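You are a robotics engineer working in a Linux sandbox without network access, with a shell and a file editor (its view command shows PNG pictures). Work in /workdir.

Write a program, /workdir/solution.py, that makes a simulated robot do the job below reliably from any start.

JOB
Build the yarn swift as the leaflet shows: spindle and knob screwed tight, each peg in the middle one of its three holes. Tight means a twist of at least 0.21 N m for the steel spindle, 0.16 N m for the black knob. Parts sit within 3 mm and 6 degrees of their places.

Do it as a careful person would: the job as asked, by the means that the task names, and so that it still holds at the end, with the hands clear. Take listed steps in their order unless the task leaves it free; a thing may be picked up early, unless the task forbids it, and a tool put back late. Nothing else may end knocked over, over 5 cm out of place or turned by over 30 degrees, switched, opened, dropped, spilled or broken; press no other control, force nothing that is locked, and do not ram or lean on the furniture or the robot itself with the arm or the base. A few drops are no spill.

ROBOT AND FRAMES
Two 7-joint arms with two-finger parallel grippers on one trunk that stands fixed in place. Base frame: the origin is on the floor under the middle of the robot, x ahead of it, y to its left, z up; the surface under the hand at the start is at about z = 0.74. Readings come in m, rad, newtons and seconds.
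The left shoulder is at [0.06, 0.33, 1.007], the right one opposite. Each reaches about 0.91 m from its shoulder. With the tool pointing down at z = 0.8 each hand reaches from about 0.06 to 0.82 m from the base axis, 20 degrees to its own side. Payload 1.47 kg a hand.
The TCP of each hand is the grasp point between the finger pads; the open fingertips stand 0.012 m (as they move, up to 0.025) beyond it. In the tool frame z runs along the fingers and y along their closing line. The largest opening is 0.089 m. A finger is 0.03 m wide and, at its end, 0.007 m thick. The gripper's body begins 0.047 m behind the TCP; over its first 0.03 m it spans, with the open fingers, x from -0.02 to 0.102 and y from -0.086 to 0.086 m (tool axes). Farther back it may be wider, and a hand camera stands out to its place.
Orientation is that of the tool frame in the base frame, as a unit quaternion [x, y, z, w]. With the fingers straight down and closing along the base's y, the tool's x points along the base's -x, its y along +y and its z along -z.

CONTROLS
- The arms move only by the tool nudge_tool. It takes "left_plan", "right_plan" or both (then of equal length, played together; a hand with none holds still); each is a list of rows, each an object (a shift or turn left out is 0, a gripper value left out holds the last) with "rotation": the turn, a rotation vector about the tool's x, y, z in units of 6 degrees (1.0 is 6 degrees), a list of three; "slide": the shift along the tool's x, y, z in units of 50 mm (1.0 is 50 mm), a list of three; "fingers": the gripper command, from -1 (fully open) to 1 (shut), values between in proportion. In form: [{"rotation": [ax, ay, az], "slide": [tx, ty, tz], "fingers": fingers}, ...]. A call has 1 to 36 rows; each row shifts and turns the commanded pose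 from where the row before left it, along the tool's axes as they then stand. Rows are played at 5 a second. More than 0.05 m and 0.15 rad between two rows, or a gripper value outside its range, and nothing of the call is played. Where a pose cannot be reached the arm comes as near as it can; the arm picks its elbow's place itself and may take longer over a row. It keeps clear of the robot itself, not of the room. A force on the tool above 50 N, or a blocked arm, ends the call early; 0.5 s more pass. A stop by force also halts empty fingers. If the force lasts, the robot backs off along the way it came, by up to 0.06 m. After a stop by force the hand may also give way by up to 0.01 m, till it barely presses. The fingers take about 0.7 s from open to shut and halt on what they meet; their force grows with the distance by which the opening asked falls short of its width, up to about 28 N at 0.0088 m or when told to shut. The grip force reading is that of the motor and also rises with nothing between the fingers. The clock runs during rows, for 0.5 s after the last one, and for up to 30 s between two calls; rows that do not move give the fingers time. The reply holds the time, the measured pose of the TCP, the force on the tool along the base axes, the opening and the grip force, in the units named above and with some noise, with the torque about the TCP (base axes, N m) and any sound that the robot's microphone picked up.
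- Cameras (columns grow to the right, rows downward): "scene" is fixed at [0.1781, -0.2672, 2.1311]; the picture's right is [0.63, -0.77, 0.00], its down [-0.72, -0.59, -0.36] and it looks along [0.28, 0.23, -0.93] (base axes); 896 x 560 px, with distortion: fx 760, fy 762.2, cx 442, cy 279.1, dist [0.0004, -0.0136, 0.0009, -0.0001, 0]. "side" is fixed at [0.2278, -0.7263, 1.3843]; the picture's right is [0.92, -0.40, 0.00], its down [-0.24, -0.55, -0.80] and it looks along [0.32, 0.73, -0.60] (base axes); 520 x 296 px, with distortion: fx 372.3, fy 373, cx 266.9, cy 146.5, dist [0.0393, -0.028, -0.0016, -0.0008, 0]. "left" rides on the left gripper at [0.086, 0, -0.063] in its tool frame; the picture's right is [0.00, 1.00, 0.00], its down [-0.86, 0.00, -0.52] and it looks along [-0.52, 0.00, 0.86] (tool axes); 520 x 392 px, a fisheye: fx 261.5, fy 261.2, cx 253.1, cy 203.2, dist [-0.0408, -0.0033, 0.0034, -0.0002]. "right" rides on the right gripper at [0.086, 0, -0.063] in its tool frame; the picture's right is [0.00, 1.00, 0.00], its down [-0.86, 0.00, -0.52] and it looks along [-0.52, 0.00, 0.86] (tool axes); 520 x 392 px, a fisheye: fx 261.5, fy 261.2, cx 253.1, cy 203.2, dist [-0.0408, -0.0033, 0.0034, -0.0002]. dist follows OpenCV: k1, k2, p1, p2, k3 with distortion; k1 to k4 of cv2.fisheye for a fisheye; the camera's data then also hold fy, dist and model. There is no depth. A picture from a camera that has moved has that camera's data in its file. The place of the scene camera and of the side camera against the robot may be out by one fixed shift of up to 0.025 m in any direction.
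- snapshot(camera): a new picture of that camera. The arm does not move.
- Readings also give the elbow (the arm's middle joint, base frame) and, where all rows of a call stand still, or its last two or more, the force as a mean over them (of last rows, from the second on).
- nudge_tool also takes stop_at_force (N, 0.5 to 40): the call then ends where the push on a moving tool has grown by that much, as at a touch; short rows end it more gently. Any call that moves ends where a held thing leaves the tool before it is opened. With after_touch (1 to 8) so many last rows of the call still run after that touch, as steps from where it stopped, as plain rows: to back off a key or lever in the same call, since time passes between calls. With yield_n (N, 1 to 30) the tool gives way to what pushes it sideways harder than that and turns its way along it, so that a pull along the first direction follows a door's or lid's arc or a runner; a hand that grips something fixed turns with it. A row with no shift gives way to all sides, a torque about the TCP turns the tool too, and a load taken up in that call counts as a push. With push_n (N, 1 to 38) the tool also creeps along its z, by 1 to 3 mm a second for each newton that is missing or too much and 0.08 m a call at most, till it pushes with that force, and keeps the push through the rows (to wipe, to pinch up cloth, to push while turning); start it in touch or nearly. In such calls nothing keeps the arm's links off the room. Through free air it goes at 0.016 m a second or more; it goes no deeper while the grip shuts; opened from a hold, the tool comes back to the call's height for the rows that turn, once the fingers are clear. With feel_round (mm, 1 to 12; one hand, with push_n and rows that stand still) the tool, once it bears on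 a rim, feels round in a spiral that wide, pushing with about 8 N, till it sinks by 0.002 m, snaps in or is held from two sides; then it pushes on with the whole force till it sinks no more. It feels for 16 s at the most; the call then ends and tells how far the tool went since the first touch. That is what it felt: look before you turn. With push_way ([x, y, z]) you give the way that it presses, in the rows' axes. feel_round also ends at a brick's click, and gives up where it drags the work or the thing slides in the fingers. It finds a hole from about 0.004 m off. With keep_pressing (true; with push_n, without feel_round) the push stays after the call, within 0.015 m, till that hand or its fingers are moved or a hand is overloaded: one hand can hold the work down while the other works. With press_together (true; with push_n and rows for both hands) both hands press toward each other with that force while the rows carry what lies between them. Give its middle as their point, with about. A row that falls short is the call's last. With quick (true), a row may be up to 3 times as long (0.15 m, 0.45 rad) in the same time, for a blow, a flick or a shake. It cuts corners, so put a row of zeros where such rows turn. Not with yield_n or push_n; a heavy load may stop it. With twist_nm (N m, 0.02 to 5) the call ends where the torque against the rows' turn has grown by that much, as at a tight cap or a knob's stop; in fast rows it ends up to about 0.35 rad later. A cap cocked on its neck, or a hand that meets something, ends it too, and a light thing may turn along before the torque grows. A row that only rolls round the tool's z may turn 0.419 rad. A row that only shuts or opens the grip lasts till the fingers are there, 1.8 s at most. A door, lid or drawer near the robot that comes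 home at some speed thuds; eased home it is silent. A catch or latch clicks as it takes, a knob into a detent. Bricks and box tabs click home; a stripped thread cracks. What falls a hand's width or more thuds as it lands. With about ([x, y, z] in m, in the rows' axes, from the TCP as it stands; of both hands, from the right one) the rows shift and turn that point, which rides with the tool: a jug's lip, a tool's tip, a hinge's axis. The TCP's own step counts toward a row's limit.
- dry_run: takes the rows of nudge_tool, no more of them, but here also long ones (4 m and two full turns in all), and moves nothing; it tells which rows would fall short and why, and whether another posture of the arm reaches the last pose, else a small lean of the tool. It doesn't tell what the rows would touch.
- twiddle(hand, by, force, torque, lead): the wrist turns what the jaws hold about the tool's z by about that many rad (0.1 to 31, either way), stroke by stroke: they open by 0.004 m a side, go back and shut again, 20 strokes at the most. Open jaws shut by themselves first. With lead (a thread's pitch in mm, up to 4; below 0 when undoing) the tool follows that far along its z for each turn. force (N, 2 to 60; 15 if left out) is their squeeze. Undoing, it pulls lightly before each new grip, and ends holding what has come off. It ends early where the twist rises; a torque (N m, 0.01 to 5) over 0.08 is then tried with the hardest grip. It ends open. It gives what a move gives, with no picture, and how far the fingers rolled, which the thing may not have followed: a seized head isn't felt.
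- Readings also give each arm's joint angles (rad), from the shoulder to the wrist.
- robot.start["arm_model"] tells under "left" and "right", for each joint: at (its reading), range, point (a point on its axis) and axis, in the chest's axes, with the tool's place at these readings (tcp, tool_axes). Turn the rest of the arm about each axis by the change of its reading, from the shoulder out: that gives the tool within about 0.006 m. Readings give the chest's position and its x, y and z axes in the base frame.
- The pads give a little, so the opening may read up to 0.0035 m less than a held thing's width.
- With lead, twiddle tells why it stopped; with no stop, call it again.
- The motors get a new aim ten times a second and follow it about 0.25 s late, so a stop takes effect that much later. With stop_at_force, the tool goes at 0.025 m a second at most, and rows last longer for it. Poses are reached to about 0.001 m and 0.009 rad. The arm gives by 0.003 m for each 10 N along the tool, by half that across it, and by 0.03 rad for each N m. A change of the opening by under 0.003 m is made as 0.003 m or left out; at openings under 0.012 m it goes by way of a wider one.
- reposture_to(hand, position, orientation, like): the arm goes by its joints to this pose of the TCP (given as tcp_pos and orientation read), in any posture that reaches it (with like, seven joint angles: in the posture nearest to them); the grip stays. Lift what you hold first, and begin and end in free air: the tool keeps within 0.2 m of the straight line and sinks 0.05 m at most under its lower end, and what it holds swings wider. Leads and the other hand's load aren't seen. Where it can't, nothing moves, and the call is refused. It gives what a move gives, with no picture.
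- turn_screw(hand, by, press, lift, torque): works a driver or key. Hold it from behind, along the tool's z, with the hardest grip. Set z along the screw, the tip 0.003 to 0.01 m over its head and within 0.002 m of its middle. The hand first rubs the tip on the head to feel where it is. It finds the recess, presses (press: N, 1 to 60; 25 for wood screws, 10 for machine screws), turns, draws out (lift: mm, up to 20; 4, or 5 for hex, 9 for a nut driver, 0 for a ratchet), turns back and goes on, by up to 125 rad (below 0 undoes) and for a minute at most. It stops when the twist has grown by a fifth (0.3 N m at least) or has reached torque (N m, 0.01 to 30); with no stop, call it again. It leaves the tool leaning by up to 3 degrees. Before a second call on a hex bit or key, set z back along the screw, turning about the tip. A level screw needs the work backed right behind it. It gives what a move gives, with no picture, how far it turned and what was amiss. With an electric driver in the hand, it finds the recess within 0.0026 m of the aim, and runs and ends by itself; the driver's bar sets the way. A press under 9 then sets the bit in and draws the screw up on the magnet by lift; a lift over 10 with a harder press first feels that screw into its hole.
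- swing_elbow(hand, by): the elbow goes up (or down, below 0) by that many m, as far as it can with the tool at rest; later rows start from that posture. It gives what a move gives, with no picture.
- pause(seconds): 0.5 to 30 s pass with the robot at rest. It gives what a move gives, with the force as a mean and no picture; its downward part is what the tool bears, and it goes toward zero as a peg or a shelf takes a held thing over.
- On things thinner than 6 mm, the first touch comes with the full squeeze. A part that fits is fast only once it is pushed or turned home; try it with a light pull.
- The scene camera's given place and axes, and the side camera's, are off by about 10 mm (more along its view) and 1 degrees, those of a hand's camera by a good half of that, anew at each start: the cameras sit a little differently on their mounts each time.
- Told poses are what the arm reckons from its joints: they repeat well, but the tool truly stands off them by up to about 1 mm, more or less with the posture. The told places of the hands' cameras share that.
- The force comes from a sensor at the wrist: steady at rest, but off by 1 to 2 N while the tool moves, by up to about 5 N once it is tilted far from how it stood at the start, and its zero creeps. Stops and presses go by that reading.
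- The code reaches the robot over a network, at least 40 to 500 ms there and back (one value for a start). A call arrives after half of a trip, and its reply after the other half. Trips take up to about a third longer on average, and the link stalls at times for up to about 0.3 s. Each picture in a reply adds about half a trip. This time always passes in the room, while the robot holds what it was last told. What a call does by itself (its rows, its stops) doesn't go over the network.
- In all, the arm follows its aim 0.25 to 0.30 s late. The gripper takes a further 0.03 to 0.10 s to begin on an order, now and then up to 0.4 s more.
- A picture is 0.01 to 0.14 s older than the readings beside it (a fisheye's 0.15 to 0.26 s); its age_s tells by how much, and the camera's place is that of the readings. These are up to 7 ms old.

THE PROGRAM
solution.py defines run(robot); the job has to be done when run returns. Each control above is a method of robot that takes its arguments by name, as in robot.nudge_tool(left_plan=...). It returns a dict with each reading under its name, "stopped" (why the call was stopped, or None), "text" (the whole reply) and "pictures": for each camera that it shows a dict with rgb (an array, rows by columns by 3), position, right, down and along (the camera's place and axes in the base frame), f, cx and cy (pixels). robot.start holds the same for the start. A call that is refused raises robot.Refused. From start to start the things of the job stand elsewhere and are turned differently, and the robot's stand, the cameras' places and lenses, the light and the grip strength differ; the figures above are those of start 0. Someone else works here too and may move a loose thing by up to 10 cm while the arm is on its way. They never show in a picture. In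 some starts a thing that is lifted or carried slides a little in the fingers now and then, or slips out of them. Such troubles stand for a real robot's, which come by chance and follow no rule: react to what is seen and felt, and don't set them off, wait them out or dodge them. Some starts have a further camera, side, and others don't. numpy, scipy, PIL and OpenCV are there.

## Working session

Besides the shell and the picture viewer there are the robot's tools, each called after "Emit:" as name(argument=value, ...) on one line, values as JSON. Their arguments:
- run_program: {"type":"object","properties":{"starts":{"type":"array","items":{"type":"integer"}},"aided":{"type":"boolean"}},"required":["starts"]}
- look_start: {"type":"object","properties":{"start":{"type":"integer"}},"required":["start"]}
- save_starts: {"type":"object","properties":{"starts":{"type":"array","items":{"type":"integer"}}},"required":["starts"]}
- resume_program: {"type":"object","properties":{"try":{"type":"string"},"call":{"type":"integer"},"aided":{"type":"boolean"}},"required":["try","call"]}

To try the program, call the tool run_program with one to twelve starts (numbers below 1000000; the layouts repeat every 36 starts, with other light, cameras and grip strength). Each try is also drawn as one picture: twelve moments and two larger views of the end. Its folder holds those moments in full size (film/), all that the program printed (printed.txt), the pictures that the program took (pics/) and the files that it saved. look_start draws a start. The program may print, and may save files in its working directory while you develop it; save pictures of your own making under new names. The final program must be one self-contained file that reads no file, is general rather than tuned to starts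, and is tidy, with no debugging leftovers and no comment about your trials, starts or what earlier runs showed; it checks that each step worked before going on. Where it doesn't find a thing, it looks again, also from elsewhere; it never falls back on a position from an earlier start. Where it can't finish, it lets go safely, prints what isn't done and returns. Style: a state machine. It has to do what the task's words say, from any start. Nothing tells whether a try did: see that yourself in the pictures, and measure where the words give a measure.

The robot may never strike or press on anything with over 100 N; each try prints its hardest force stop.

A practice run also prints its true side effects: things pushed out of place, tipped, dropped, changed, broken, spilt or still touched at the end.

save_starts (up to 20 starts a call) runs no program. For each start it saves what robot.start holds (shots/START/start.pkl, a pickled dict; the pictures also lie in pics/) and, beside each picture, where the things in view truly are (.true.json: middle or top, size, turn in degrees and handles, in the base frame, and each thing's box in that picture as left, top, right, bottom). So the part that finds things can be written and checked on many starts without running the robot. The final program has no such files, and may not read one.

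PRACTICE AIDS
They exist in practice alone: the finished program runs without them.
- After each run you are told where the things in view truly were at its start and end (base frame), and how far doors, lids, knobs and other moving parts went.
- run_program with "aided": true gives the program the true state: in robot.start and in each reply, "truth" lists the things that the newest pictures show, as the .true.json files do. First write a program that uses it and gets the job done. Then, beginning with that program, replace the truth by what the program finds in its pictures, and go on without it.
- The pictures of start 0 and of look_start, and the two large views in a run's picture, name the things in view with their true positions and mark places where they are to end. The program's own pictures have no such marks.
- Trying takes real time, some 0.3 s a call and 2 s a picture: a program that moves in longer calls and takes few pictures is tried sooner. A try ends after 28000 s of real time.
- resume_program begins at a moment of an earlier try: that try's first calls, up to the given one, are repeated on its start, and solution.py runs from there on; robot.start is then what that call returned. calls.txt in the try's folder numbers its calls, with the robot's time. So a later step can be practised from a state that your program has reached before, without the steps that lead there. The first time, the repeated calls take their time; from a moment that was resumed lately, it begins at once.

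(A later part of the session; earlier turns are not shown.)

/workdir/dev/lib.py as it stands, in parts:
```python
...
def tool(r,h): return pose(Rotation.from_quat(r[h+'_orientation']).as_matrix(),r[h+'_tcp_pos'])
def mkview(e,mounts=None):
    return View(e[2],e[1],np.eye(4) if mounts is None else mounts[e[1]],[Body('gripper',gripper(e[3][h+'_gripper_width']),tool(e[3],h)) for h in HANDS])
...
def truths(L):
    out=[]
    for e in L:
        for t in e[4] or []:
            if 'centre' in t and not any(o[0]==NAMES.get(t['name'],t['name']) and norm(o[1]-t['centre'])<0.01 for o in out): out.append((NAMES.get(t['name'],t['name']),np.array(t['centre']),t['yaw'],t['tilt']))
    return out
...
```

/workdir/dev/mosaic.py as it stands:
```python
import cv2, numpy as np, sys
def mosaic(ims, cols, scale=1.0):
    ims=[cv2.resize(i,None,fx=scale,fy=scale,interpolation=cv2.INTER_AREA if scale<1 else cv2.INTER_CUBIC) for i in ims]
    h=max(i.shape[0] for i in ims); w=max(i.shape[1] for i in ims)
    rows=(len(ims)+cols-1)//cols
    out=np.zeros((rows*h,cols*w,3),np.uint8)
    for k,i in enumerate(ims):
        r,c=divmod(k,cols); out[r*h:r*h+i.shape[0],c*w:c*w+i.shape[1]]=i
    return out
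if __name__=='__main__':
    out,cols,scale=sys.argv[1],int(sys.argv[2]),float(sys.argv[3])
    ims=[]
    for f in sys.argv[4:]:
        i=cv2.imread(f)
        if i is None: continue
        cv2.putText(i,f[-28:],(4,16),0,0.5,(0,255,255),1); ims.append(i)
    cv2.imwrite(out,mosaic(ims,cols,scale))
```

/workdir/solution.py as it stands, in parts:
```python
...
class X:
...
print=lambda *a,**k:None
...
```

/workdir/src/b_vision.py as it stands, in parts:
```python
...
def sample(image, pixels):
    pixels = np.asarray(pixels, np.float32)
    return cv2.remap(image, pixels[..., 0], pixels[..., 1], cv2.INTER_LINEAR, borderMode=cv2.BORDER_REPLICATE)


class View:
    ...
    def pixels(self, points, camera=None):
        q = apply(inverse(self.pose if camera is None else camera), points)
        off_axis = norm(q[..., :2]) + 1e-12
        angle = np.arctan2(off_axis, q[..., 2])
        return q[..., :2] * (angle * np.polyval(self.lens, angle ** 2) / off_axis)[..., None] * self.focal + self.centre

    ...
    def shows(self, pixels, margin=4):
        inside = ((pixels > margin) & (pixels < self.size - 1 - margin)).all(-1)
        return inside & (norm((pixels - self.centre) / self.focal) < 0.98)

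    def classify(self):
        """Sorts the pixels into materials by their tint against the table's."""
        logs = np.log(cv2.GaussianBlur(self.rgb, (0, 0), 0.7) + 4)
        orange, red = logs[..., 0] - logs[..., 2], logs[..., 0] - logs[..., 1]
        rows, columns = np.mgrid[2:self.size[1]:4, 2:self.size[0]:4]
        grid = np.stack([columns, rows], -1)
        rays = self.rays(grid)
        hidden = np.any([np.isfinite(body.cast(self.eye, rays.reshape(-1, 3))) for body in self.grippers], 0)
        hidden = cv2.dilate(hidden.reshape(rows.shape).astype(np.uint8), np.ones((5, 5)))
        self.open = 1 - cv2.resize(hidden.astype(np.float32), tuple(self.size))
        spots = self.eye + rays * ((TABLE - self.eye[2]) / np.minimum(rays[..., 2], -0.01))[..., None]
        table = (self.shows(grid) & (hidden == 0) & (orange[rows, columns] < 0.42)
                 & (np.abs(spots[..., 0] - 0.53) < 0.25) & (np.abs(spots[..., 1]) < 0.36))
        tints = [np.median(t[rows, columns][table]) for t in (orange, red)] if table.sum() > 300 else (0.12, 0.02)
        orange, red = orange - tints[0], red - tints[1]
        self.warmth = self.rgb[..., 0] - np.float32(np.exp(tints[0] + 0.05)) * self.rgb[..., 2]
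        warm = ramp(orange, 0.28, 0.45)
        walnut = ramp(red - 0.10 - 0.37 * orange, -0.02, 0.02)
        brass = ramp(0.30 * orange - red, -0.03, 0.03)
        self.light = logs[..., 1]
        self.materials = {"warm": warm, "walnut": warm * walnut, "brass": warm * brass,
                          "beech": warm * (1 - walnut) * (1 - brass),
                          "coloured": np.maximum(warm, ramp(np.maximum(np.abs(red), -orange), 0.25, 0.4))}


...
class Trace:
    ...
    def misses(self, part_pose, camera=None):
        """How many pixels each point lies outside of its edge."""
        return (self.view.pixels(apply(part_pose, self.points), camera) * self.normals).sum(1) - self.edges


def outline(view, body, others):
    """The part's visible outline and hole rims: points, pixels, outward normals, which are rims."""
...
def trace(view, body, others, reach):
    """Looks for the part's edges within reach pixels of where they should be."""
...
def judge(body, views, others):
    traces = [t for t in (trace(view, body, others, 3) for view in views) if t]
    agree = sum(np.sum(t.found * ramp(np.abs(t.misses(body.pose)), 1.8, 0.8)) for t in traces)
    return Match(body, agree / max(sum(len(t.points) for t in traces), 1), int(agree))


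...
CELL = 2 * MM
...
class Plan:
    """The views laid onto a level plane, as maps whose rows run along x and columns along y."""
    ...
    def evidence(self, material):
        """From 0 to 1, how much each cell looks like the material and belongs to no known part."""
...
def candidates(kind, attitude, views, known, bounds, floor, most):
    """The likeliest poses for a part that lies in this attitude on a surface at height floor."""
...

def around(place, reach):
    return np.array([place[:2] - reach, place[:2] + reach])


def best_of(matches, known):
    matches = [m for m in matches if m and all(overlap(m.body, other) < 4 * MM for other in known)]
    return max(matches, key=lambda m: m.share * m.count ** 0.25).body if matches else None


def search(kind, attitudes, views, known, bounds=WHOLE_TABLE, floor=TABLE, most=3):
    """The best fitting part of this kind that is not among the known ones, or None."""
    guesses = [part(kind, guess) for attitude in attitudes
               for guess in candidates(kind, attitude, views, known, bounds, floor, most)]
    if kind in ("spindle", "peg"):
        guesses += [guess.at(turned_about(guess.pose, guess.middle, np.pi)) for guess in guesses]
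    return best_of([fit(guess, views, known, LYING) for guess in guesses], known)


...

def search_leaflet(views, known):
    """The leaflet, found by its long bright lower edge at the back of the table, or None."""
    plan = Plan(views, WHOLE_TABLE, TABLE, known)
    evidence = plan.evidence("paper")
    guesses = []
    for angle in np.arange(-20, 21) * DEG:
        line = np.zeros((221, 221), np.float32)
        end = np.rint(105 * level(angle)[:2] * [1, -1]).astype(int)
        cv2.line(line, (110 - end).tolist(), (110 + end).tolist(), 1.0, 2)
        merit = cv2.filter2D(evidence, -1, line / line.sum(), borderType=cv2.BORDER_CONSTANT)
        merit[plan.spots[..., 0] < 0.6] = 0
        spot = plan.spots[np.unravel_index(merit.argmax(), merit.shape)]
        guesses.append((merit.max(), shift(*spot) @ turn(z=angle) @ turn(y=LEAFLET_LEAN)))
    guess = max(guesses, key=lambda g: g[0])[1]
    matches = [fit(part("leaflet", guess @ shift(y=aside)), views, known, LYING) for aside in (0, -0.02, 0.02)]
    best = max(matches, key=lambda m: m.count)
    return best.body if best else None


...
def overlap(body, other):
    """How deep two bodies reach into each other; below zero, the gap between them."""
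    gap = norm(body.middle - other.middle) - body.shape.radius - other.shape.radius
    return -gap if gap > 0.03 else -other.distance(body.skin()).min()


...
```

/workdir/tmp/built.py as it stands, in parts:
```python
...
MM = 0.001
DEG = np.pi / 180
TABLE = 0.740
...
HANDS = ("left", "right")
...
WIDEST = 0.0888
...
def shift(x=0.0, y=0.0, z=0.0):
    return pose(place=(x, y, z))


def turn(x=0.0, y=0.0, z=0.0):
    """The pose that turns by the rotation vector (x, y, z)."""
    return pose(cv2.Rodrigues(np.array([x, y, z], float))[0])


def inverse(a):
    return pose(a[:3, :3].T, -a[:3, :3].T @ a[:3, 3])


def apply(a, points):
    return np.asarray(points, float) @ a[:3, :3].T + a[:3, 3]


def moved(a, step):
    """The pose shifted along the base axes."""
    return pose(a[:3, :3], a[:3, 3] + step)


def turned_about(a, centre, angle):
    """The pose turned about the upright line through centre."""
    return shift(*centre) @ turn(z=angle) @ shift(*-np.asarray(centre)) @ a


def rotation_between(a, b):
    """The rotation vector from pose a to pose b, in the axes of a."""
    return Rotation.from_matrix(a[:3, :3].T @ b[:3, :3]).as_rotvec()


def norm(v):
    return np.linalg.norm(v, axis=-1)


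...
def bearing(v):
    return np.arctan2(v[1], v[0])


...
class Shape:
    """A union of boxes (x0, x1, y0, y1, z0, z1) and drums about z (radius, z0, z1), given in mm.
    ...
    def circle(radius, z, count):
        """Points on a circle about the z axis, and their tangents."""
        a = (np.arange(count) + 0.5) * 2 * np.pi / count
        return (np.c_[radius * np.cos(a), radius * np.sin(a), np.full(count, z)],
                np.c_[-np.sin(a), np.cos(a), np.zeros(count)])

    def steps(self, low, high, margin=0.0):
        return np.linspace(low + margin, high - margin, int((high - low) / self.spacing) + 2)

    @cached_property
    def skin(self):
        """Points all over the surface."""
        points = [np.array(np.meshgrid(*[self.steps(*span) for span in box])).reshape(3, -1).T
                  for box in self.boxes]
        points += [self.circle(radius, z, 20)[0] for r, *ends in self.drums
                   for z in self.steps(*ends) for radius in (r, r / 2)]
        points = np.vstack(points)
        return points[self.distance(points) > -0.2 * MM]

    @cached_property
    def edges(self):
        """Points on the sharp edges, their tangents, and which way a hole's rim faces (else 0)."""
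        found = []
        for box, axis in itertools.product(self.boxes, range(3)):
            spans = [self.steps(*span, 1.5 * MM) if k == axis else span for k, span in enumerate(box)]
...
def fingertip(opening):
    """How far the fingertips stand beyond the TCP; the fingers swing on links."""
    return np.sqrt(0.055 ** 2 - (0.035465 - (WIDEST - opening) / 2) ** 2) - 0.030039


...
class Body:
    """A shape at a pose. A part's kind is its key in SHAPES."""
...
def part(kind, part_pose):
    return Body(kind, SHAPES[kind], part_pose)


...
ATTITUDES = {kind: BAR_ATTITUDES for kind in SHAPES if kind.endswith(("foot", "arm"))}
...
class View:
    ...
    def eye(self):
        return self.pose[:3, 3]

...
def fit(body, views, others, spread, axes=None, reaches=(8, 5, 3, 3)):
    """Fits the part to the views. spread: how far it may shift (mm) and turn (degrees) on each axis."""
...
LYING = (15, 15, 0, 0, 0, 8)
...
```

View /workdir/tmp/m.png

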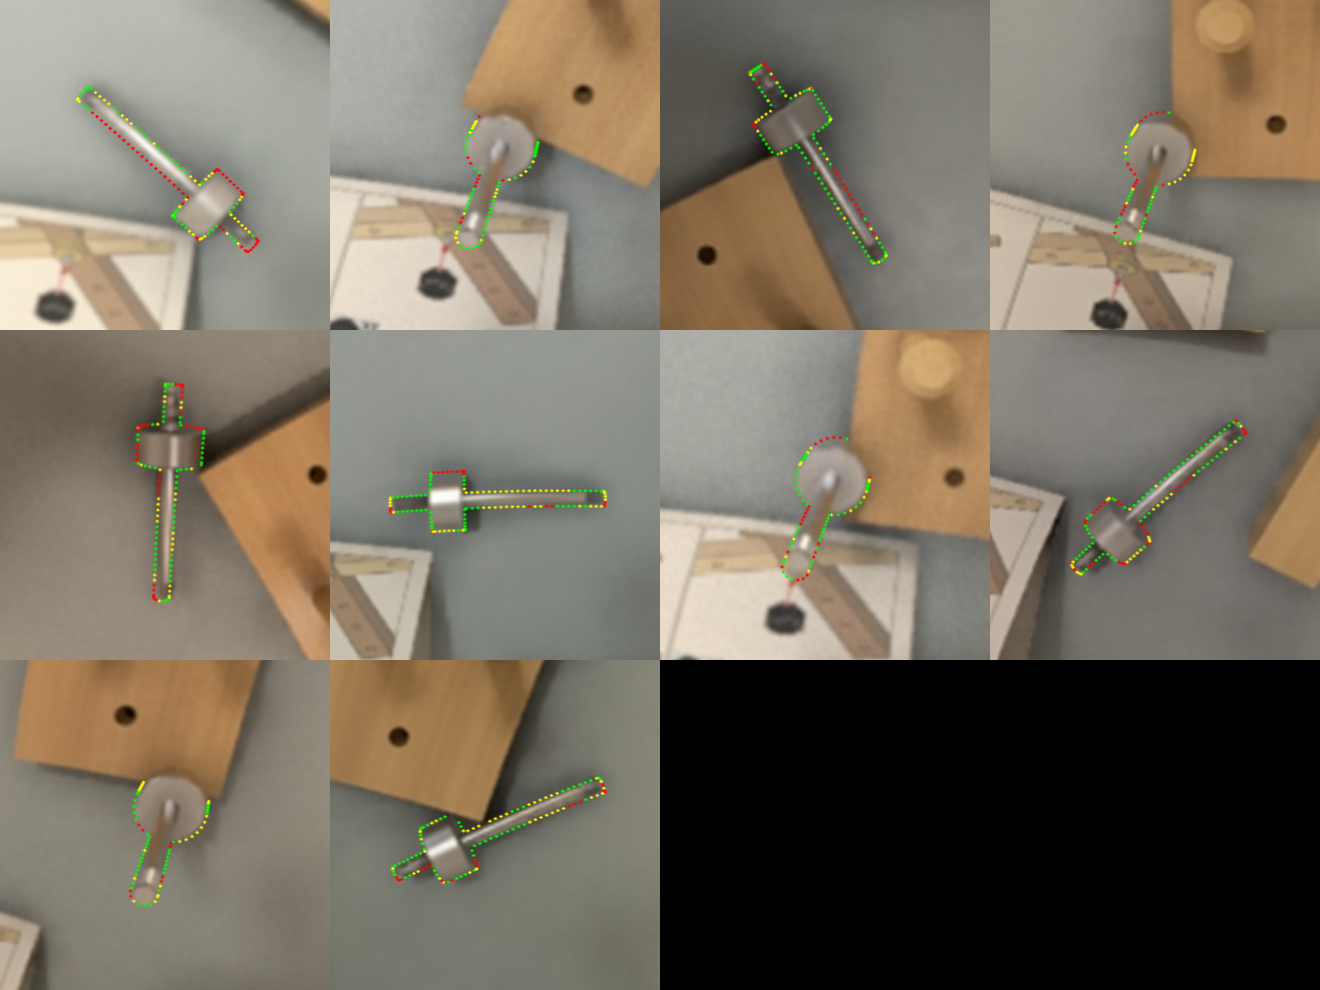

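```bash
cd /workdir; cat > dev/t9.py <<'EOF'
from lib import *
C=pickle.load(open('/workdir/tmp/cal014.pkl','rb')); KK=pickle.load(open('/workdir/tmp/known014.pkl','rb')); ims=[]
for d in ['/workdir/runs/014_start2','/workdir/runs/014_start11']:
    L=pickle.load(open(d+'/log.pkl','rb')); M,bars=C[d]; T=truths(L); t=[t for t in T if t[0]=='spindle'][0]
    V=[mkview(e,M) for e in L if e[0]=='survey']; K=[part(*k) for k in KK[d] if k[0]!='spindle']
    for g in candidates('spindle',ATTITUDES['spindle'][0],V,K,around(K[4].place,0.22),TABLE,4):
      for g in (g,turned_about(g,part('spindle',g).middle,np.pi)):
        m=fit(part('spindle',g),V,K,LYING); print(((part('spindle',g).middle-t[1])*1000).round(0),((m.body.middle-t[1])*1000).round(0),'%.0f'%(bearing(g[:3,2])/DEG),'%.2f/%d'%(m.share,m.count),max(overlap(m.body,o) for o in K))
    e=Plan(V,around(K[4].place,0.22),TABLE+0.012,K).evidence('steel'); ims.append(cv2.cvtColor(np.uint8(255*e[::-1,::-1]),cv2.COLOR_GRAY2BGR))
cv2.imwrite('/workdir/tmp/m.png',mosaic(ims,2,2))
EOF
cd dev; python t9.py
```

```text
[-6. 14.  1.] [-6. 15.  1.] 96 0.39/202 -0.0075762946793152125
[-6. 14.  1.] [-6. 12.  1.] -84 0.37/199 0.0003312502120455668
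[  0. -30.   1.] [  1. -31.   1.] -72 0.33/199 -0.002890422459555189
[  0. -30.   1.] [  5. -30.   1.] 108 0.40/263 -0.0008563953710920696
[ -4. -10.   1.] [-5. -3.  1.] -72 0.41/221 0.001841958368343652
[ -4. -10.   1.] [ -3. -15.   1.] 108 0.37/224 -0.009613605281979534
[-290.   22.    1.] [-296.   25.    1.] -72 0.43/206 0.008997601196834681
[-290.   22.    1.] [-292.   16.    1.] 108 0.37/167 0.0089976011978663
[-7. 13.  1.] [-13.  15.   1.] 96 0.42/130 0.00459744274873107
[-7. 13.  1.] [-9.  9.  1.] -84 0.35/144 0.008126704125296022
[ -5. -29.   1.] [ -3. -27.   1.] -108 0.29/178 -0.005782111147841232
[ -5. -29.   1.] [ -2. -13.   1.] 72 0.43/251 -0.001187952767950154
[-3. -9.  1.] [ -1. -10.   1.] -96 0.34/193 -0.007188684784970603
[-3. -9.  1.] [ -5. -11.   1.] 84 0.37/207 1.546224522040729e-05
[-9. 33.  1.] [-13.  33.   1.] 108 0.38/127 0.00655797354384223
[-9. 33.  1.] [-18.  25.   1.] -72 0.35/89 0.012982242815865776
```

View /workdir/tmp/m.png

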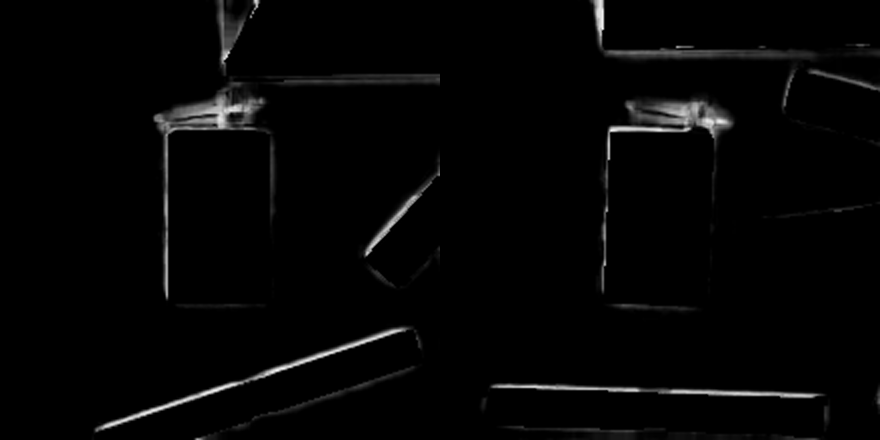

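```bash
cd /workdir; python - <<'EOF'
s=open('src/b_vision.py').read()
s=s.replace('''    def classify(self):''','''    @cached_property
    def grain(self):
        """The strength of the edge at each pixel, times the cosine and sine of twice its direction."""
        down, right = np.gradient(np.log(cv2.GaussianBlur(self.rgb, (0, 0), 0.7) + 8), axis=(0, 1))
        strength = (right ** 2 + down ** 2).sum(2) + 0.04 ** 2
        return np.dstack([(right ** 2 - down ** 2).sum(2), 2 * (right * down).sum(2)]) * (self.open / strength)[..., None]

    def classify(self):''')
s=s.replace('''def around(place, reach):''','''def sweep(body, views, reach):
    """The body shifted, within reach, to where its outline lies best along edges, and how well."""
    steps = np.arange(-reach, reach + MM, CELL)
    steps = np.array(np.meshgrid(steps, steps, [0.0])).reshape(3, -1).T
    merit = np.zeros(len(steps))
    for view in views:
        points, _, normals, _ = (a[::2] for a in outline(view, body, []))
        if len(points):
            grain = sample(view.grain, view.pixels(apply(body.pose, points) + steps[:, None]))
            merit += (grain * np.c_[normals[:, 0] ** 2 - normals[:, 1] ** 2, 2 * normals.prod(1)]).sum((1, 2))
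    return merit.max(), body.at(moved(body.pose, steps[merit.argmax()]))


def best_swept(guesses, views, reach, most):
    swept = sorted((sweep(guess, views, reach) for guess in guesses), key=lambda result: -result[0])
    return [body for _, body in swept[:most]]


def nearest(views, place, count):
    """The views that show the place from closest by."""
    showing = [view for view in views if view.shows(view.pixels(place), 15)]
    return sorted(showing, key=lambda view: norm(view.eye - place))[:count]


def around(place, reach):''')
a=s.index('    if kind in ("spindle", "peg"):'); b=s.index('def search_leaflet')
s=s[:a]+'''    if kind not in ("spindle", "peg"):
        return best_of([fit(guess, views, known, LYING) for guess in guesses], known)
    matches = []
    for guess in guesses:
        turns = [guess.at(turned_about(guess.pose, guess.middle, (end + angle) * DEG))
                 for end in (0, 180) for angle in range(-15, 16, 5)]
        matches += [fit(body, views, known, LYING, reaches=(4, 3, 3))
                    for body in best_swept(turns, nearest(views, guess.middle, 3), 16 * MM, 2)]
    return best_of(matches, known)


def search_spindle_at(block, views, known):
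    """The spindle where it stands with its collar on the block or lies beside it, or None."""
    guesses = [part("spindle", block.pose @ shift(x * MM, y * MM, 5 * MM)) for x in range(-80, 81, 40) for y in (-40, 0, 40)]
    guesses = best_swept(guesses, nearest(views, block.middle, 3), 22 * MM, 4)
    matches = [fit(guess, views, known, (6, 6, 0.5, 3, 3, 0), reaches=(5, 4, 3, 3)) for guess in guesses]
    lying = search("spindle", ATTITUDES["spindle"][:1], views, known, around(block.place, 0.22))
    return best_of(matches + ([judge(lying, views, known)] if lying else []), known)


'''+s[b:]
open('src/b_vision.py','w').write(s)
EOF
cd dev; python t8.py
```

```text
_start0 True [-1. -0.  1.] lean 99 (98) 0.64/364 close [0.7 1.5 1. ] 0.42/52 4.1
start11 True [2. 2. 1.] lean 99 (98) 0.58/297 close [1.2 1.  1. ] 0.71/87 3.8
start12 True [ 0. -1. -1.] lean 3 (4) 0.75/203 close [ 0.6 -0.5 -1.3] 0.69/48 3.9
_start2 True [-3. -0.  1.] lean 99 (98) 0.57/335 close [ 0.3 -1.6  1. ] 0.64/78 4.3
start20 True [-1.  2.  1.] lean 98 (98) 0.69/454 close [-0.   1.8  1. ] 0.65/83 4.2
start22 True [ 1. -1. -1.] lean 2 (2) 0.75/220 close [ 2.3 -0.8 -1.3] 0.58/41 3.8
start25 True [-1. -1.  1.] lean 98 (98) 0.59/274 close [-0.4 -1.2  1. ] 0.51/61 4.3
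start31 True [1. 2. 1.] lean 98 (98) 0.67/396 close [1.5 1.7 1. ] 0.61/77 4.2
start33 True [ 1.  1. -1.] lean 2 (2) 0.74/293 close [ 1.4 -0.3 -0.9] 0.64/48 3.8
start34 True [ 0. -1.  1.] lean 98 (98) 0.64/244 close [0.8 0.  1. ] 0.54/64 4.1
_start7 True [-1. -1. -0.] lean 2 (2) 0.68/100 close [-0.3 -0.1 -0.2] 0.70/46 3.7
_start8 True [-1. -0.  1.] lean 99 (98) 0.55/178 close [0.4 0.7 1. ] 0.63/72 3.8
```

```bash
cd /workdir; cat > dev/t10.py <<'EOF'
from lib import *
C=pickle.load(open('/workdir/tmp/cal014.pkl','rb')); ims=[]
tip=fingertip(WIDEST)/MM; print(tip)
sh=Shape('black',boxes=[(-15,15,44.4,51.4,-25,tip),(-15,15,-51.4,-44.4,-25,tip)],spacing=2.0)
for d in sorted(glob.glob('/workdir/runs/014_*'))[:12:4]:
    L=pickle.load(open(d+'/log.pkl','rb')); M,bars=C[d]
    e=[e for e in L if e[0]=='black knob'][0]; v=mkview(e,M); T=tool(e[3],e[1]); print(e[3][e[1]+'_gripper_width'])
    im=cv2.resize(np.uint8(255*(v.rgb[...,::-1]/255)**0.5),None,fx=5,fy=5,interpolation=cv2.INTER_CUBIC)
    for p in v.pixels(apply(T,sh.edges[0])): cv2.circle(im,tuple(int(x) for x in (p+.5)*5-.5),1,(0,0,255),-1)
    for s in (-1,1):
        p=v.pixels(apply(T,[0,s*0.048,-0.005])); ims.append(cv2.getRectSubPix(im,(500,640),tuple(map(float,p*5))))
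cv2.imwrite('/workdir/tmp/m.png',mosaic([ims[i] for i in (0,2,4,1,3,5)],3,0.9))
EOF
cd dev; python t10.py
```

```text
11.999479694203975
0.0888Traceback (most recent call last):
  File "/workdir/dev/t10.py", line 7, in <module>
    e=[e for e in L if e[0]=='black knob'][0]; v=mkview(e,M); T=tool(e[3],e[1]); print(e[3][e[1]+'_gripper_width'])
      ~~~~~~~~~~~~~~~~~~~~~~~~~~~~~~~~~~~~^^^
IndexError: list index out of range
```

View /workdir/tmp/m.png

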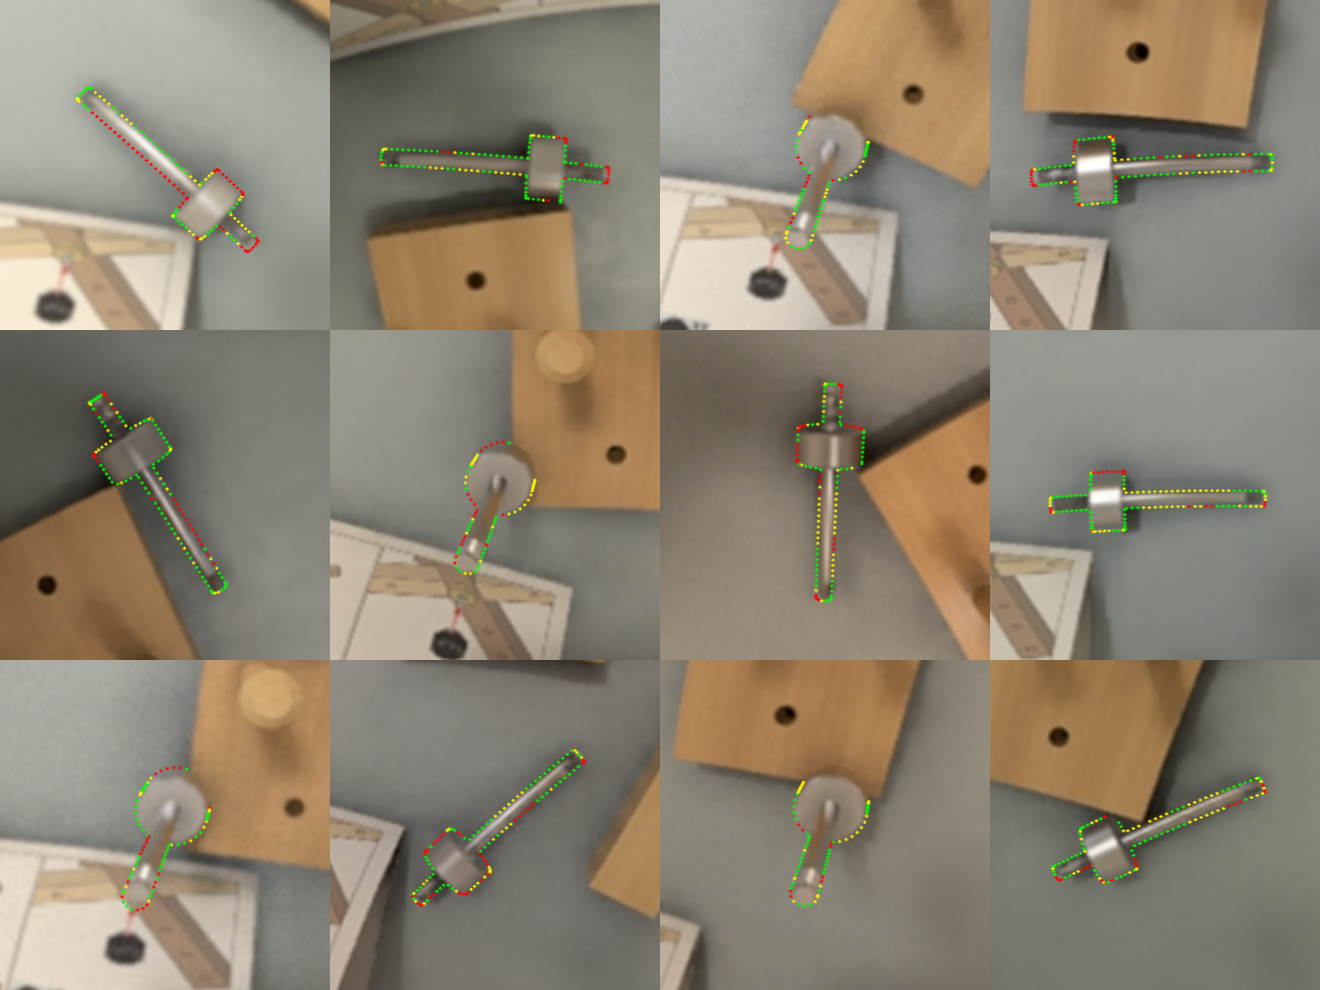

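```bash
cd /workdir/dev; sed -i "s/e\[0\]=='black knob'/e[0]=='wooden spacer'/" t10.py; python t10.py
```

```text
11.999479694203975
0.0888
0.0887Traceback (most recent call last):
  File "/workdir/dev/t10.py", line 7, in <module>
    e=[e for e in L if e[0]=='wooden spacer'][0]; v=mkview(e,M); T=tool(e[3],e[1]); print(e[3][e[1]+'_gripper_width'])
      ~~~~~~~~~~~~~~~~~~~~~~~~~~~~~~~~~~~~~~~^^^
IndexError: list index out of range
```

View /workdir/tmp/m.png

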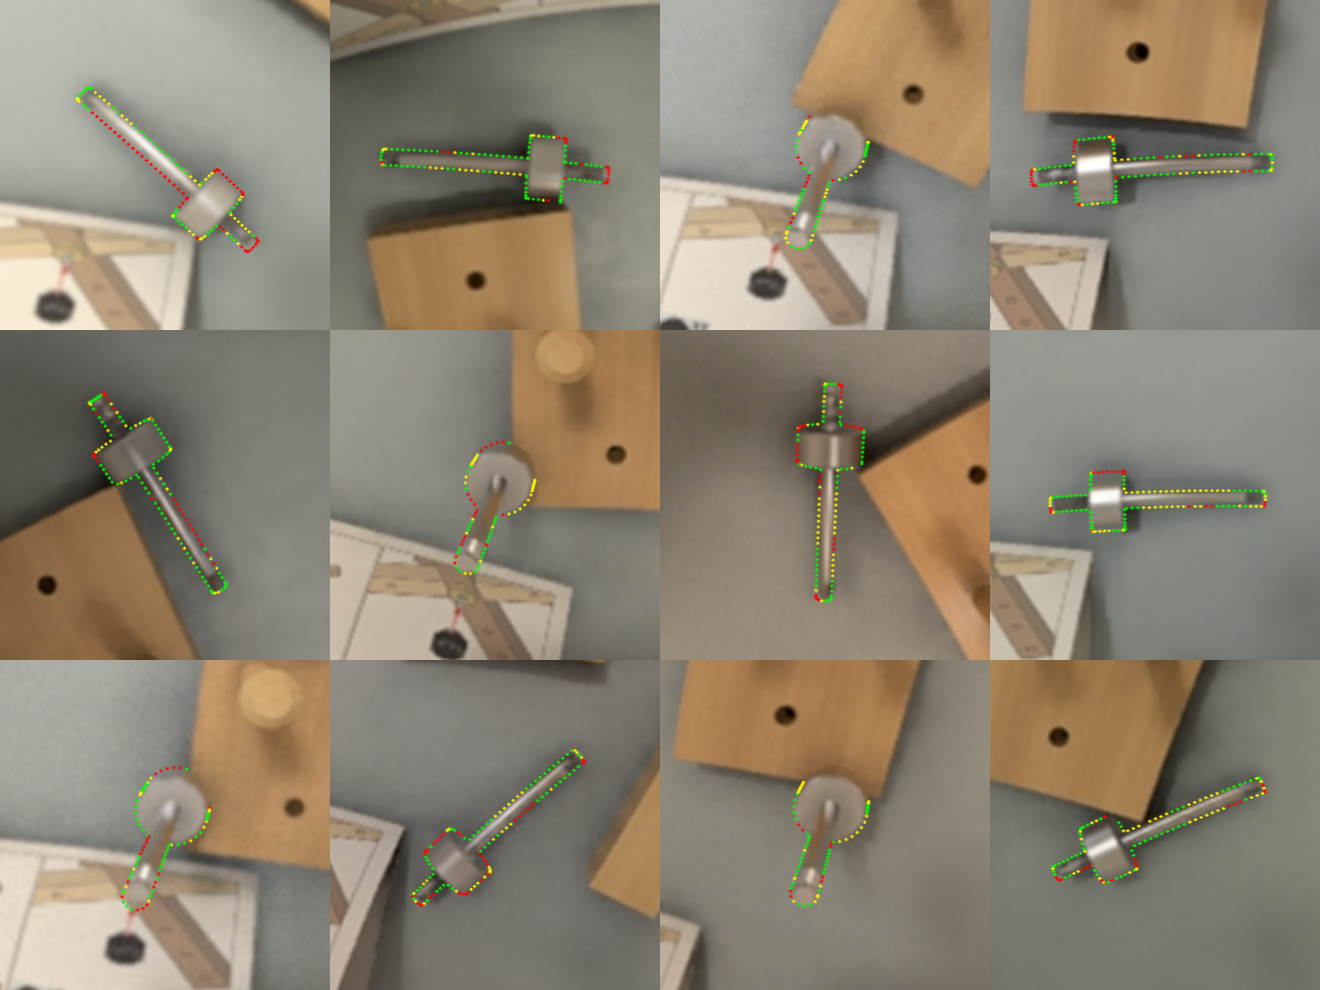

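```bash
cd /workdir/dev; sed -i "s/e=\[e for e in L if e\[0\]=='wooden spacer'\]\[0\]/e=L[1]/" t10.py; python t10.py
```

```text
11.999479694203975
0.0888
0.0887
0.0888
```

View /workdir/tmp/m.png

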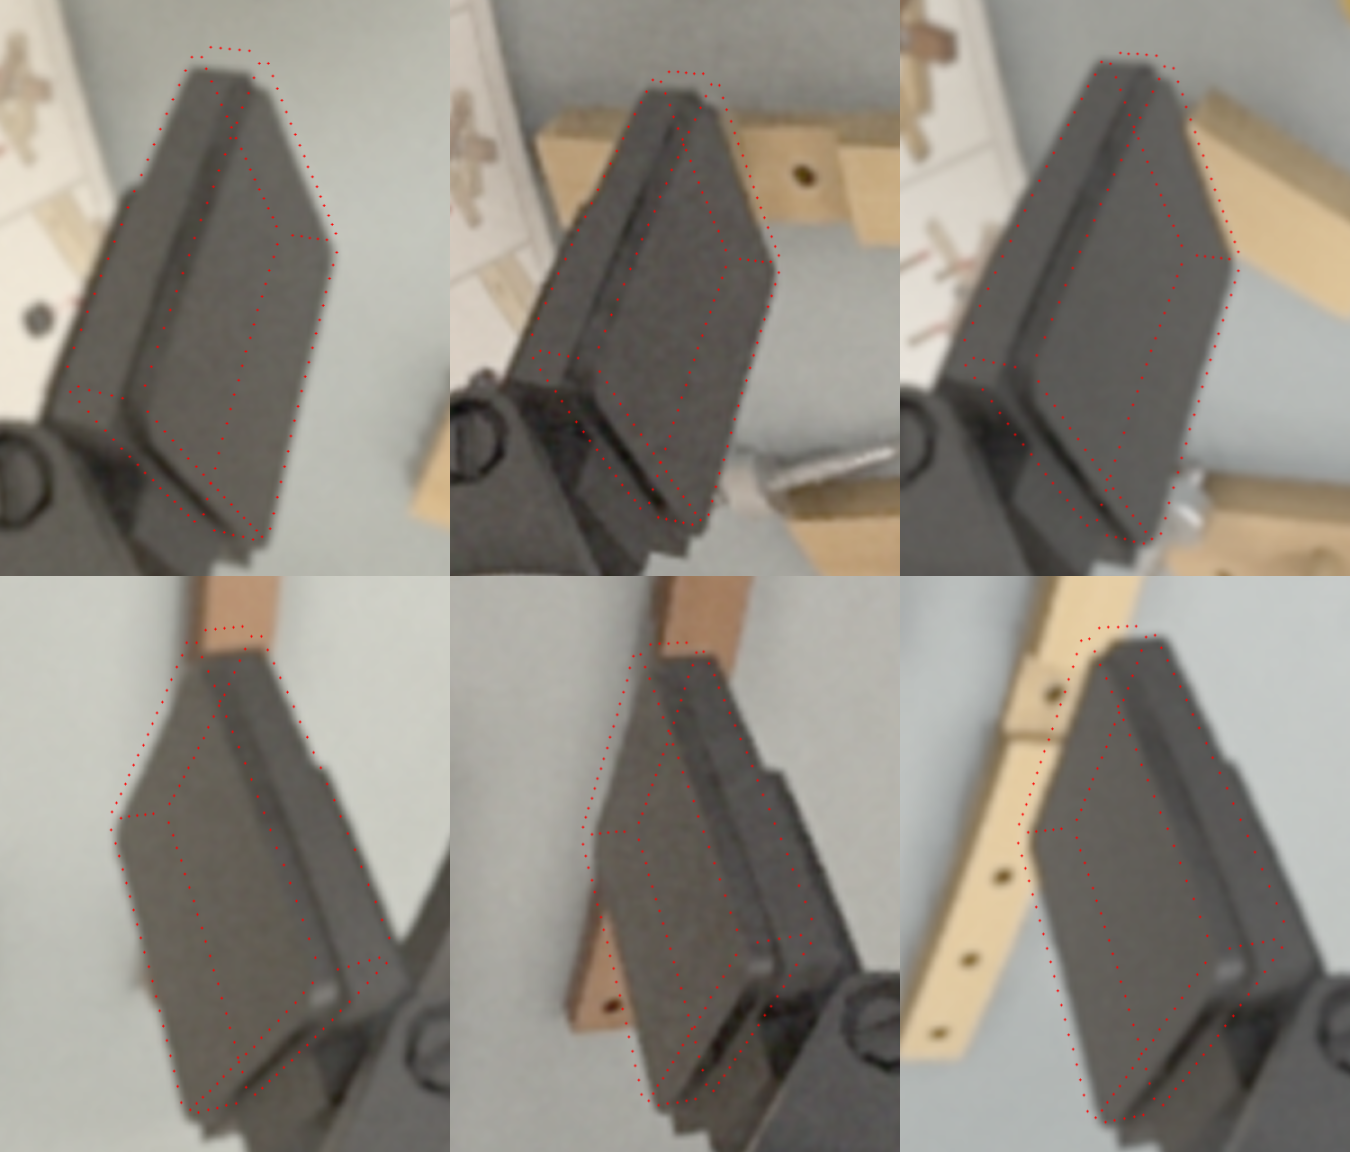

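```bash
cd /workdir/dev; cat > t11.py <<'EOF'
from lib import *
import copy
from scipy.optimize import least_squares
C=pickle.load(open('/workdir/tmp/cal014.pkl','rb')); D=[]
for d in sorted(glob.glob('/workdir/runs/014_*')):
    L=pickle.load(open(d+'/log.pkl','rb')); M,bars=C[d]
    for e in L:
        if e[0]=='survey':
            v=mkview(e,M); v.grippers=[]; v.rgb=v.rgb.copy(); v.materials=v.light=v.warmth=v.open=None; D.append((d[-7:]+e[1],v,tool(e[3],e[1])))
def mk(p):
    a,t1,b,c,t2,y0=p
    return Shape('black',boxes=[bx for s in(-1,1) for bx in((-a,a,*sorted((s*y0,s*46.4)),-22,t1),(-b,b,*sorted((s*46.4,s*c)),-22,t2))],spacing=1.5)
def res(p,D):
    sh=mk(p); out=[]
    for n,v,T in D:
        t=trace(v,Body('f',sh,T),[],4); P=t.points*1000
        cls=np.full(len(P),-1); y=np.abs(P[:,1])
        cls[(y<45.4)&(P[:,0]<-p[0]+.01)&(P[:,2]>-18)&(P[:,2]<p[1]-1)]=0   # inner far edge
        cls[(y<45.4)&(P[:,2]>p[1]-.01)]=1  # pad tip edge
        cls[(y>47)&(y<p[3]-.5)&(P[:,2]>p[4]-.01)&(P[:,0]>0)]=2 # tip
        cls[(y>p[3]-.01)&(P[:,0]>0)&(P[:,2]>1)&(P[:,2]<p[4]-1)]=3 # outer edge
        m=t.misses(T); out.append([np.median(m[k]) if (k:=(cls==c)&t.found&(np.sign(P[:,1])==s)).any() else np.nan for c in range(4) for s in(-1,1)])
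    return np.array(out)
p=np.array([14,10.5,15,51.4,11,44.4])
for it in range(4):
    r=res(p,D); m=np.nanmedian(r,0); print(p,m,np.nanstd(r,0)); m=m.reshape(4,2).mean(1)
    p[0]-=m[0]/0.9; p[1]-=m[1]/1.0*0.8; p[4]-=m[2]/1.4; p[3]-=m[3]/2.4
names=sorted(set(d[0] for d in D))
for n in names[:8]: print(n,np.nanmedian(r[[d[0]==n for d in D]],0).round(1),np.nanstd(r[[d[0]==n for d in D]],0).round(1))
c=pickle.load(open('/workdir/tmp/corr004.pkl','rb')); c=np.ravel(c); M={h:shift(*c[k:k+3])@turn(*c[k+3:k+6]) for h,k in(('right',0),('left',6))}
L=pickle.load(open('/workdir/runs/005_start3/log.pkl','rb')); E=[]
for e in L:
    if e[1] in HANDS and len(e)>3 and e[3][e[1]+'_gripper_width']>0.088: v=mkview(e,M); v.grippers=[]; E.append((e[1],v,tool(e[3],e[1])))
if E: print([e[0] for e in E]); print(res(p,E).round(1))
EOF
python t11.py 2>&1 | grep -v Warn
```

```text
[14.  10.5 15.  51.4 11.  44.4] [-1.069  0.543 -0.682  0.575  0.819  0.766 -0.017 -1.542] [1.498 1.52  1.45  1.606 1.69  1.607 1.631 1.7  ]
[14.292 10.543 15.    51.725 10.434 44.4  ] [-0.82   0.782 -0.638  0.601 -0.082 -0.092  0.555 -1.11 ] [1.514 1.476 1.457 1.565 1.699 1.673 1.607 1.744]
[14.313 10.557 15.    51.84  10.496 44.4  ] [-0.794  0.813 -0.631  0.618 -0.017 -0.037  0.794 -0.968] [1.515 1.477 1.454 1.566 1.701 1.618 1.534 1.678]
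[14.303 10.562 15.    51.877 10.516 44.4  ] [-0.808  0.806 -0.629  0.625  0.008 -0.012  0.853 -0.921] [1.514 1.478 1.453 1.567 1.695 1.614 1.498 1.676]
_start0left [-2.5  2.5 -2.4  1.7 -0.6 -1.1  2.2 -2.9] [1.1 1.  1.  0.9 1.  1.  0.7 1.5]
_start0right [-1.1 -0.5 -0.3  0.3  1.2  1.2  1.5  0.9] [0.4 0.5 0.5 0.3 0.6 0.5 0.4 0.6]
_start2left [-2.2  1.  -2.  -1.9 -0.5 -1.8  2.8 -0.8] [1.  2.1 1.6 1.6 1.7 1.9 1.  2.2]
_start2right [-0.4  0.7 -2.  -1.3 -3.2 -2.8  0.5 -0.7] [0.4 0.5 0.3 0.3 0.4 0.5 0.5 0.4]
_start7left [-2.   1.9 -2.4  0.8 -0.2 -0.4  1.5 -2.1] [1.5 1.8 1.5 1.2 2.2 2.  1.  1.7]
_start7right [-1.   1.3 -1.9  0.5 -1.2 -0.9  1.1 -0.9] [0.1 0.5 0.4 0.3 0.5 0.5 0.2 0.6]
_start8left [-2.2  1.  -1.4  1.4  0.5 -0.2  1.8 -1.2] [2.  2.  1.8 1.8 1.7 1.7 1.8 2.2]
_start8right [-0.6  0.5 -0.8 -0.1 -0.3 -0.8  0.5 -0.2] [0.4 0.7 0.4 0.4 0.3 0.6 0.3 0.9]
```

```bash
cd /workdir/dev; cat > t12.py <<'EOF'
from lib import *
for s in (0,8):
    L=pickle.load(open('/workdir/runs/014_start%d/log.pkl'%s,'rb'))
    for e in L:
        if e[1] in HANDS:
            v=mkview(e); X=inverse(tool(e[3],e[1]))@v.told; print(e[0][:8],e[1],(X[:3,3]*1000).round(2),np.degrees(rotation_between(np.eye(4),X)).round(2),e[3][e[1]+'_gripper_width'],e[2]['age_s'],np.round(e[3][e[1]+'_joint angles'],2))
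EOF
python t12.py; tail -30 ../solution.py
```

```text
survey right [ 86.33  -0.15 -63.8 ] [-24.3  -24.38  87.51] 0.0888 0.178 [-0.04  0.02  0.11  1.99 -0.04  0.74  0.08]
survey right [ 86.23  -0.11 -63.92] [-24.39 -24.49  87.53] 0.0888 0.189 [ 0.54  0.39  0.04  1.47 -0.24  1.44  2.2 ]
survey right [ 86.67   0.32 -63.69] [-24.33 -24.36  87.57] 0.0888 0.182 [ 0.18  0.13  0.13  1.86  0.26  1.09 -1.39]
survey right [ 86.3    0.03 -63.75] [-24.44 -24.37  87.51] 0.0888 0.18 [ 0.08  0.26  0.04  1.67  0.08  1.36 -2.61]
wooden s right [ 86.25  -0.27 -63.85] [-24.32 -24.37  87.52] 0.0888 0.189 [ 0.43 -0.32  0.04  2.58  0.02  0.7  -0.01]
black kn right [ 86.61  -0.18 -63.93] [-24.47 -24.37  87.59] 0.0888 0.187 [ 0.11  0.08 -0.24  2.17  0.03  0.73 -0.03]
brass be right [ 86.55  -0.17 -63.77] [-24.31 -24.41  87.56] 0.0888 0.178 [-0.05  0.26  0.1   1.93 -0.04  0.78  0.03]
survey left [ 85.84   0.04 -63.99] [-24.35 -24.41  87.54] 0.0888 0.223 [-0.04  0.02  0.1   2.   -0.04  0.74  0.08]
survey left [ 85.92  -0.81 -63.68] [-24.35 -24.32  87.56] 0.0888 0.224 [ 0.55  0.39  0.04  1.47 -0.23  1.43  2.2 ]
survey left [ 86.37   0.73 -63.36] [-24.39 -24.42  87.54] 0.0888 0.239 [ 0.16  0.13  0.15  1.86  0.26  1.09 -1.38]
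survey left [ 87.01  -0.03 -63.5 ] [-24.44 -24.45  87.5 ] 0.0888 0.251 [ 0.07  0.26  0.05  1.67  0.08  1.36 -2.61]
steel sp left [ 87.02  -0.41 -63.49] [-24.47 -24.36  87.5 ] 0.0888 0.248 [ 0.11  1.04  0.07  0.57 -0.09  1.45 -2.81]
peg bloc left [ 85.73   0.59 -63.7 ] [-24.37 -24.39  87.5 ] 0.0888 0.244 [ 0.2   0.04 -0.11  2.2   0.    0.72 -0.  ]
survey right [ 86.47  -0.36 -63.95] [-24.51 -24.33  87.58] 0.0888 0.198 [-0.03  0.02  0.09  2.   -0.04  0.74  0.08]
survey right [ 86.04  -0.5  -63.97] [-24.48 -24.33  87.6 ] 0.0888 0.185 [ 0.56  0.39  0.02  1.47 -0.23  1.43  2.2 ]
survey right [ 86.88   0.48 -63.96] [-24.36 -24.56  87.56] 0.0888 0.194 [ 0.15  0.13  0.16  1.86  0.26  1.09 -1.38]
survey right [ 86.47   0.36 -63.88] [-24.37 -24.46  87.59] 0.0888 0.198 [ 0.06  0.26  0.06  1.67  0.08  1.36 -2.61]
wooden s right [ 86.69  -0.22 -64.03] [-24.48 -24.34  87.53] 0.0888 0.194 [ 0.35  0.4  -0.14  1.72  0.07  0.85 -0.04]
black kn right [ 86.62  -0.33 -63.93] [-24.5  -24.39  87.56] 0.0888 0.206 [ 0.31  0.2  -0.18  2.01  0.05  0.76 -0.03]
brass be right [ 86.78   0.12 -64.  ] [-24.46 -24.5   87.49] 0.0888 0.188 [ 0.65 -0.21  0.04  2.48  0.01  0.69 -0.  ]
survey left [ 85.42  -0.64 -64.46] [-24.43 -24.3   87.58] 0.0888 0.213 [-0.06  0.02  0.12  2.   -0.04  0.74  0.08]
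survey left [ 87.22  -1.2  -63.66] [-24.48 -24.49  87.59] 0.0888 0.21 [ 0.54  0.39  0.05  1.46 -0.24  1.44  2.2 ]
survey left [ 85.81   1.01 -64.22] [-24.38 -24.25  87.62] 0.0888 0.206 [ 0.23  0.13  0.07  1.86  0.27  1.09 -1.39]
survey left [ 87.21   0.96 -63.81] [-24.34 -24.38  87.59] 0.0888 0.21 [ 0.05  0.26  0.07  1.67  0.07  1.36 -2.6 ]
steel sp left [ 86.97   0.69 -64.06] [-24.28 -24.33  87.58] 0.0888 0.185 [-0.06  0.84  0.03  0.92 -0.05  1.3  -2.81]
peg bloc left [ 85.3   -0.45 -63.88] [-24.52 -24.38  87.59] 0.0888 0.186 [ 0.2   0.24 -0.13  1.95  0.04  0.77 -0.03]
    x.go(h,p,R,step=0.004,stop_at_force=4); x.still(h,1,1.0); rep(x,h,'grip'); x.go(h,p+0.03*Z,R,step=0.01); x.shot(h,'held'); x.go(h,np.r_[p[:2],up],R,step=0.03); rep(x,h,'lifted')
def put(x,h,p,R,w,above,force=4,release=True,up=0.96):
    p=np.array(p,float)
    x.go(h,np.r_[p[:2],up],R,step=0.03); x.go(h,p+above*Z,R,step=0.02); x.still(h); x.go(h,p+above*Z,R); x.shot(h,'over'); rep(x,h,'over')
    x.go(h,p-0.004*Z,R,step=0.003,stop_at_force=force); rep(x,h,'down, left mm %.1f'%((x.pose(h)[0][2]-p[2])*1000))
    if release: x.still(h,1,fcmd(w+0.012)); x.go(h,x.pose(h)[0]+0.07*Z,R,step=0.02); x.shot(h,'after')
print=lambda *a,**k:None
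def lookpose(c,head,tilt):
    R=Rdown(head,-tilt); return np.array(c)-R@[0.086,0,-0.063],R
def run(robot):
    x=X(robot); x.call=lambda name,show=False,_c=x.call,**k:_c(name,show,**k)
    try:
        for h,sg in (('left',1),('right',-1)): x.jump(h,[0.40,0.42*sg,1.06],Rdown(180))
        for h,sg in (('right',-1),('left',1)):
            for c,head,tilt in (((0.68,0.30,1.11),180,22),((0.55,0.14,1.07),-90,15),((0.55,0.06,1.07),90,15),((0.50,0.22,1.05),25,10)):
                p,R=lookpose(np.array(c)*[1,sg,1],head*sg,tilt)
                if x.jump(h,p,R): x.shot(h,'survey')
            T=[t for e in x.log for t in e[4] if 'centre' in t]
            for n in (('wooden spacer','black knob','brass bearing ring') if h=='right' else ('steel spindle','peg block')):
                t=[t for t in T if t['name']==n]
                if not t: continue
                g=np.array(t[0]['centre']); az=np.degrees(np.arctan2(g[1]-0.33*sg,g[0]-0.06))
                if g[0]>0.72: p,R=lookpose(np.r_[g[:2],0.99]-0.08*U(az),az+20*sg,-5)
                else: p,R=lookpose(np.r_[g[:2],0.99]+0.03*U(az),az+180,10)
                x.go(h,np.r_[x.pose(h)[0][:2],1.0])
                if x.jump(h,p,R): x.shot(h,n)
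            x.go(h,np.r_[x.pose(h)[0][:2],1.0]); x.jump(h,[0.40,0.42*sg,1.06],Rdown(180))
        x.shot('scene','scene')
    finally:
        pickle.dump({k:v for k,v in robot.start.items() if k!='pictures'},open('start.pkl','wb')); x.save()
```

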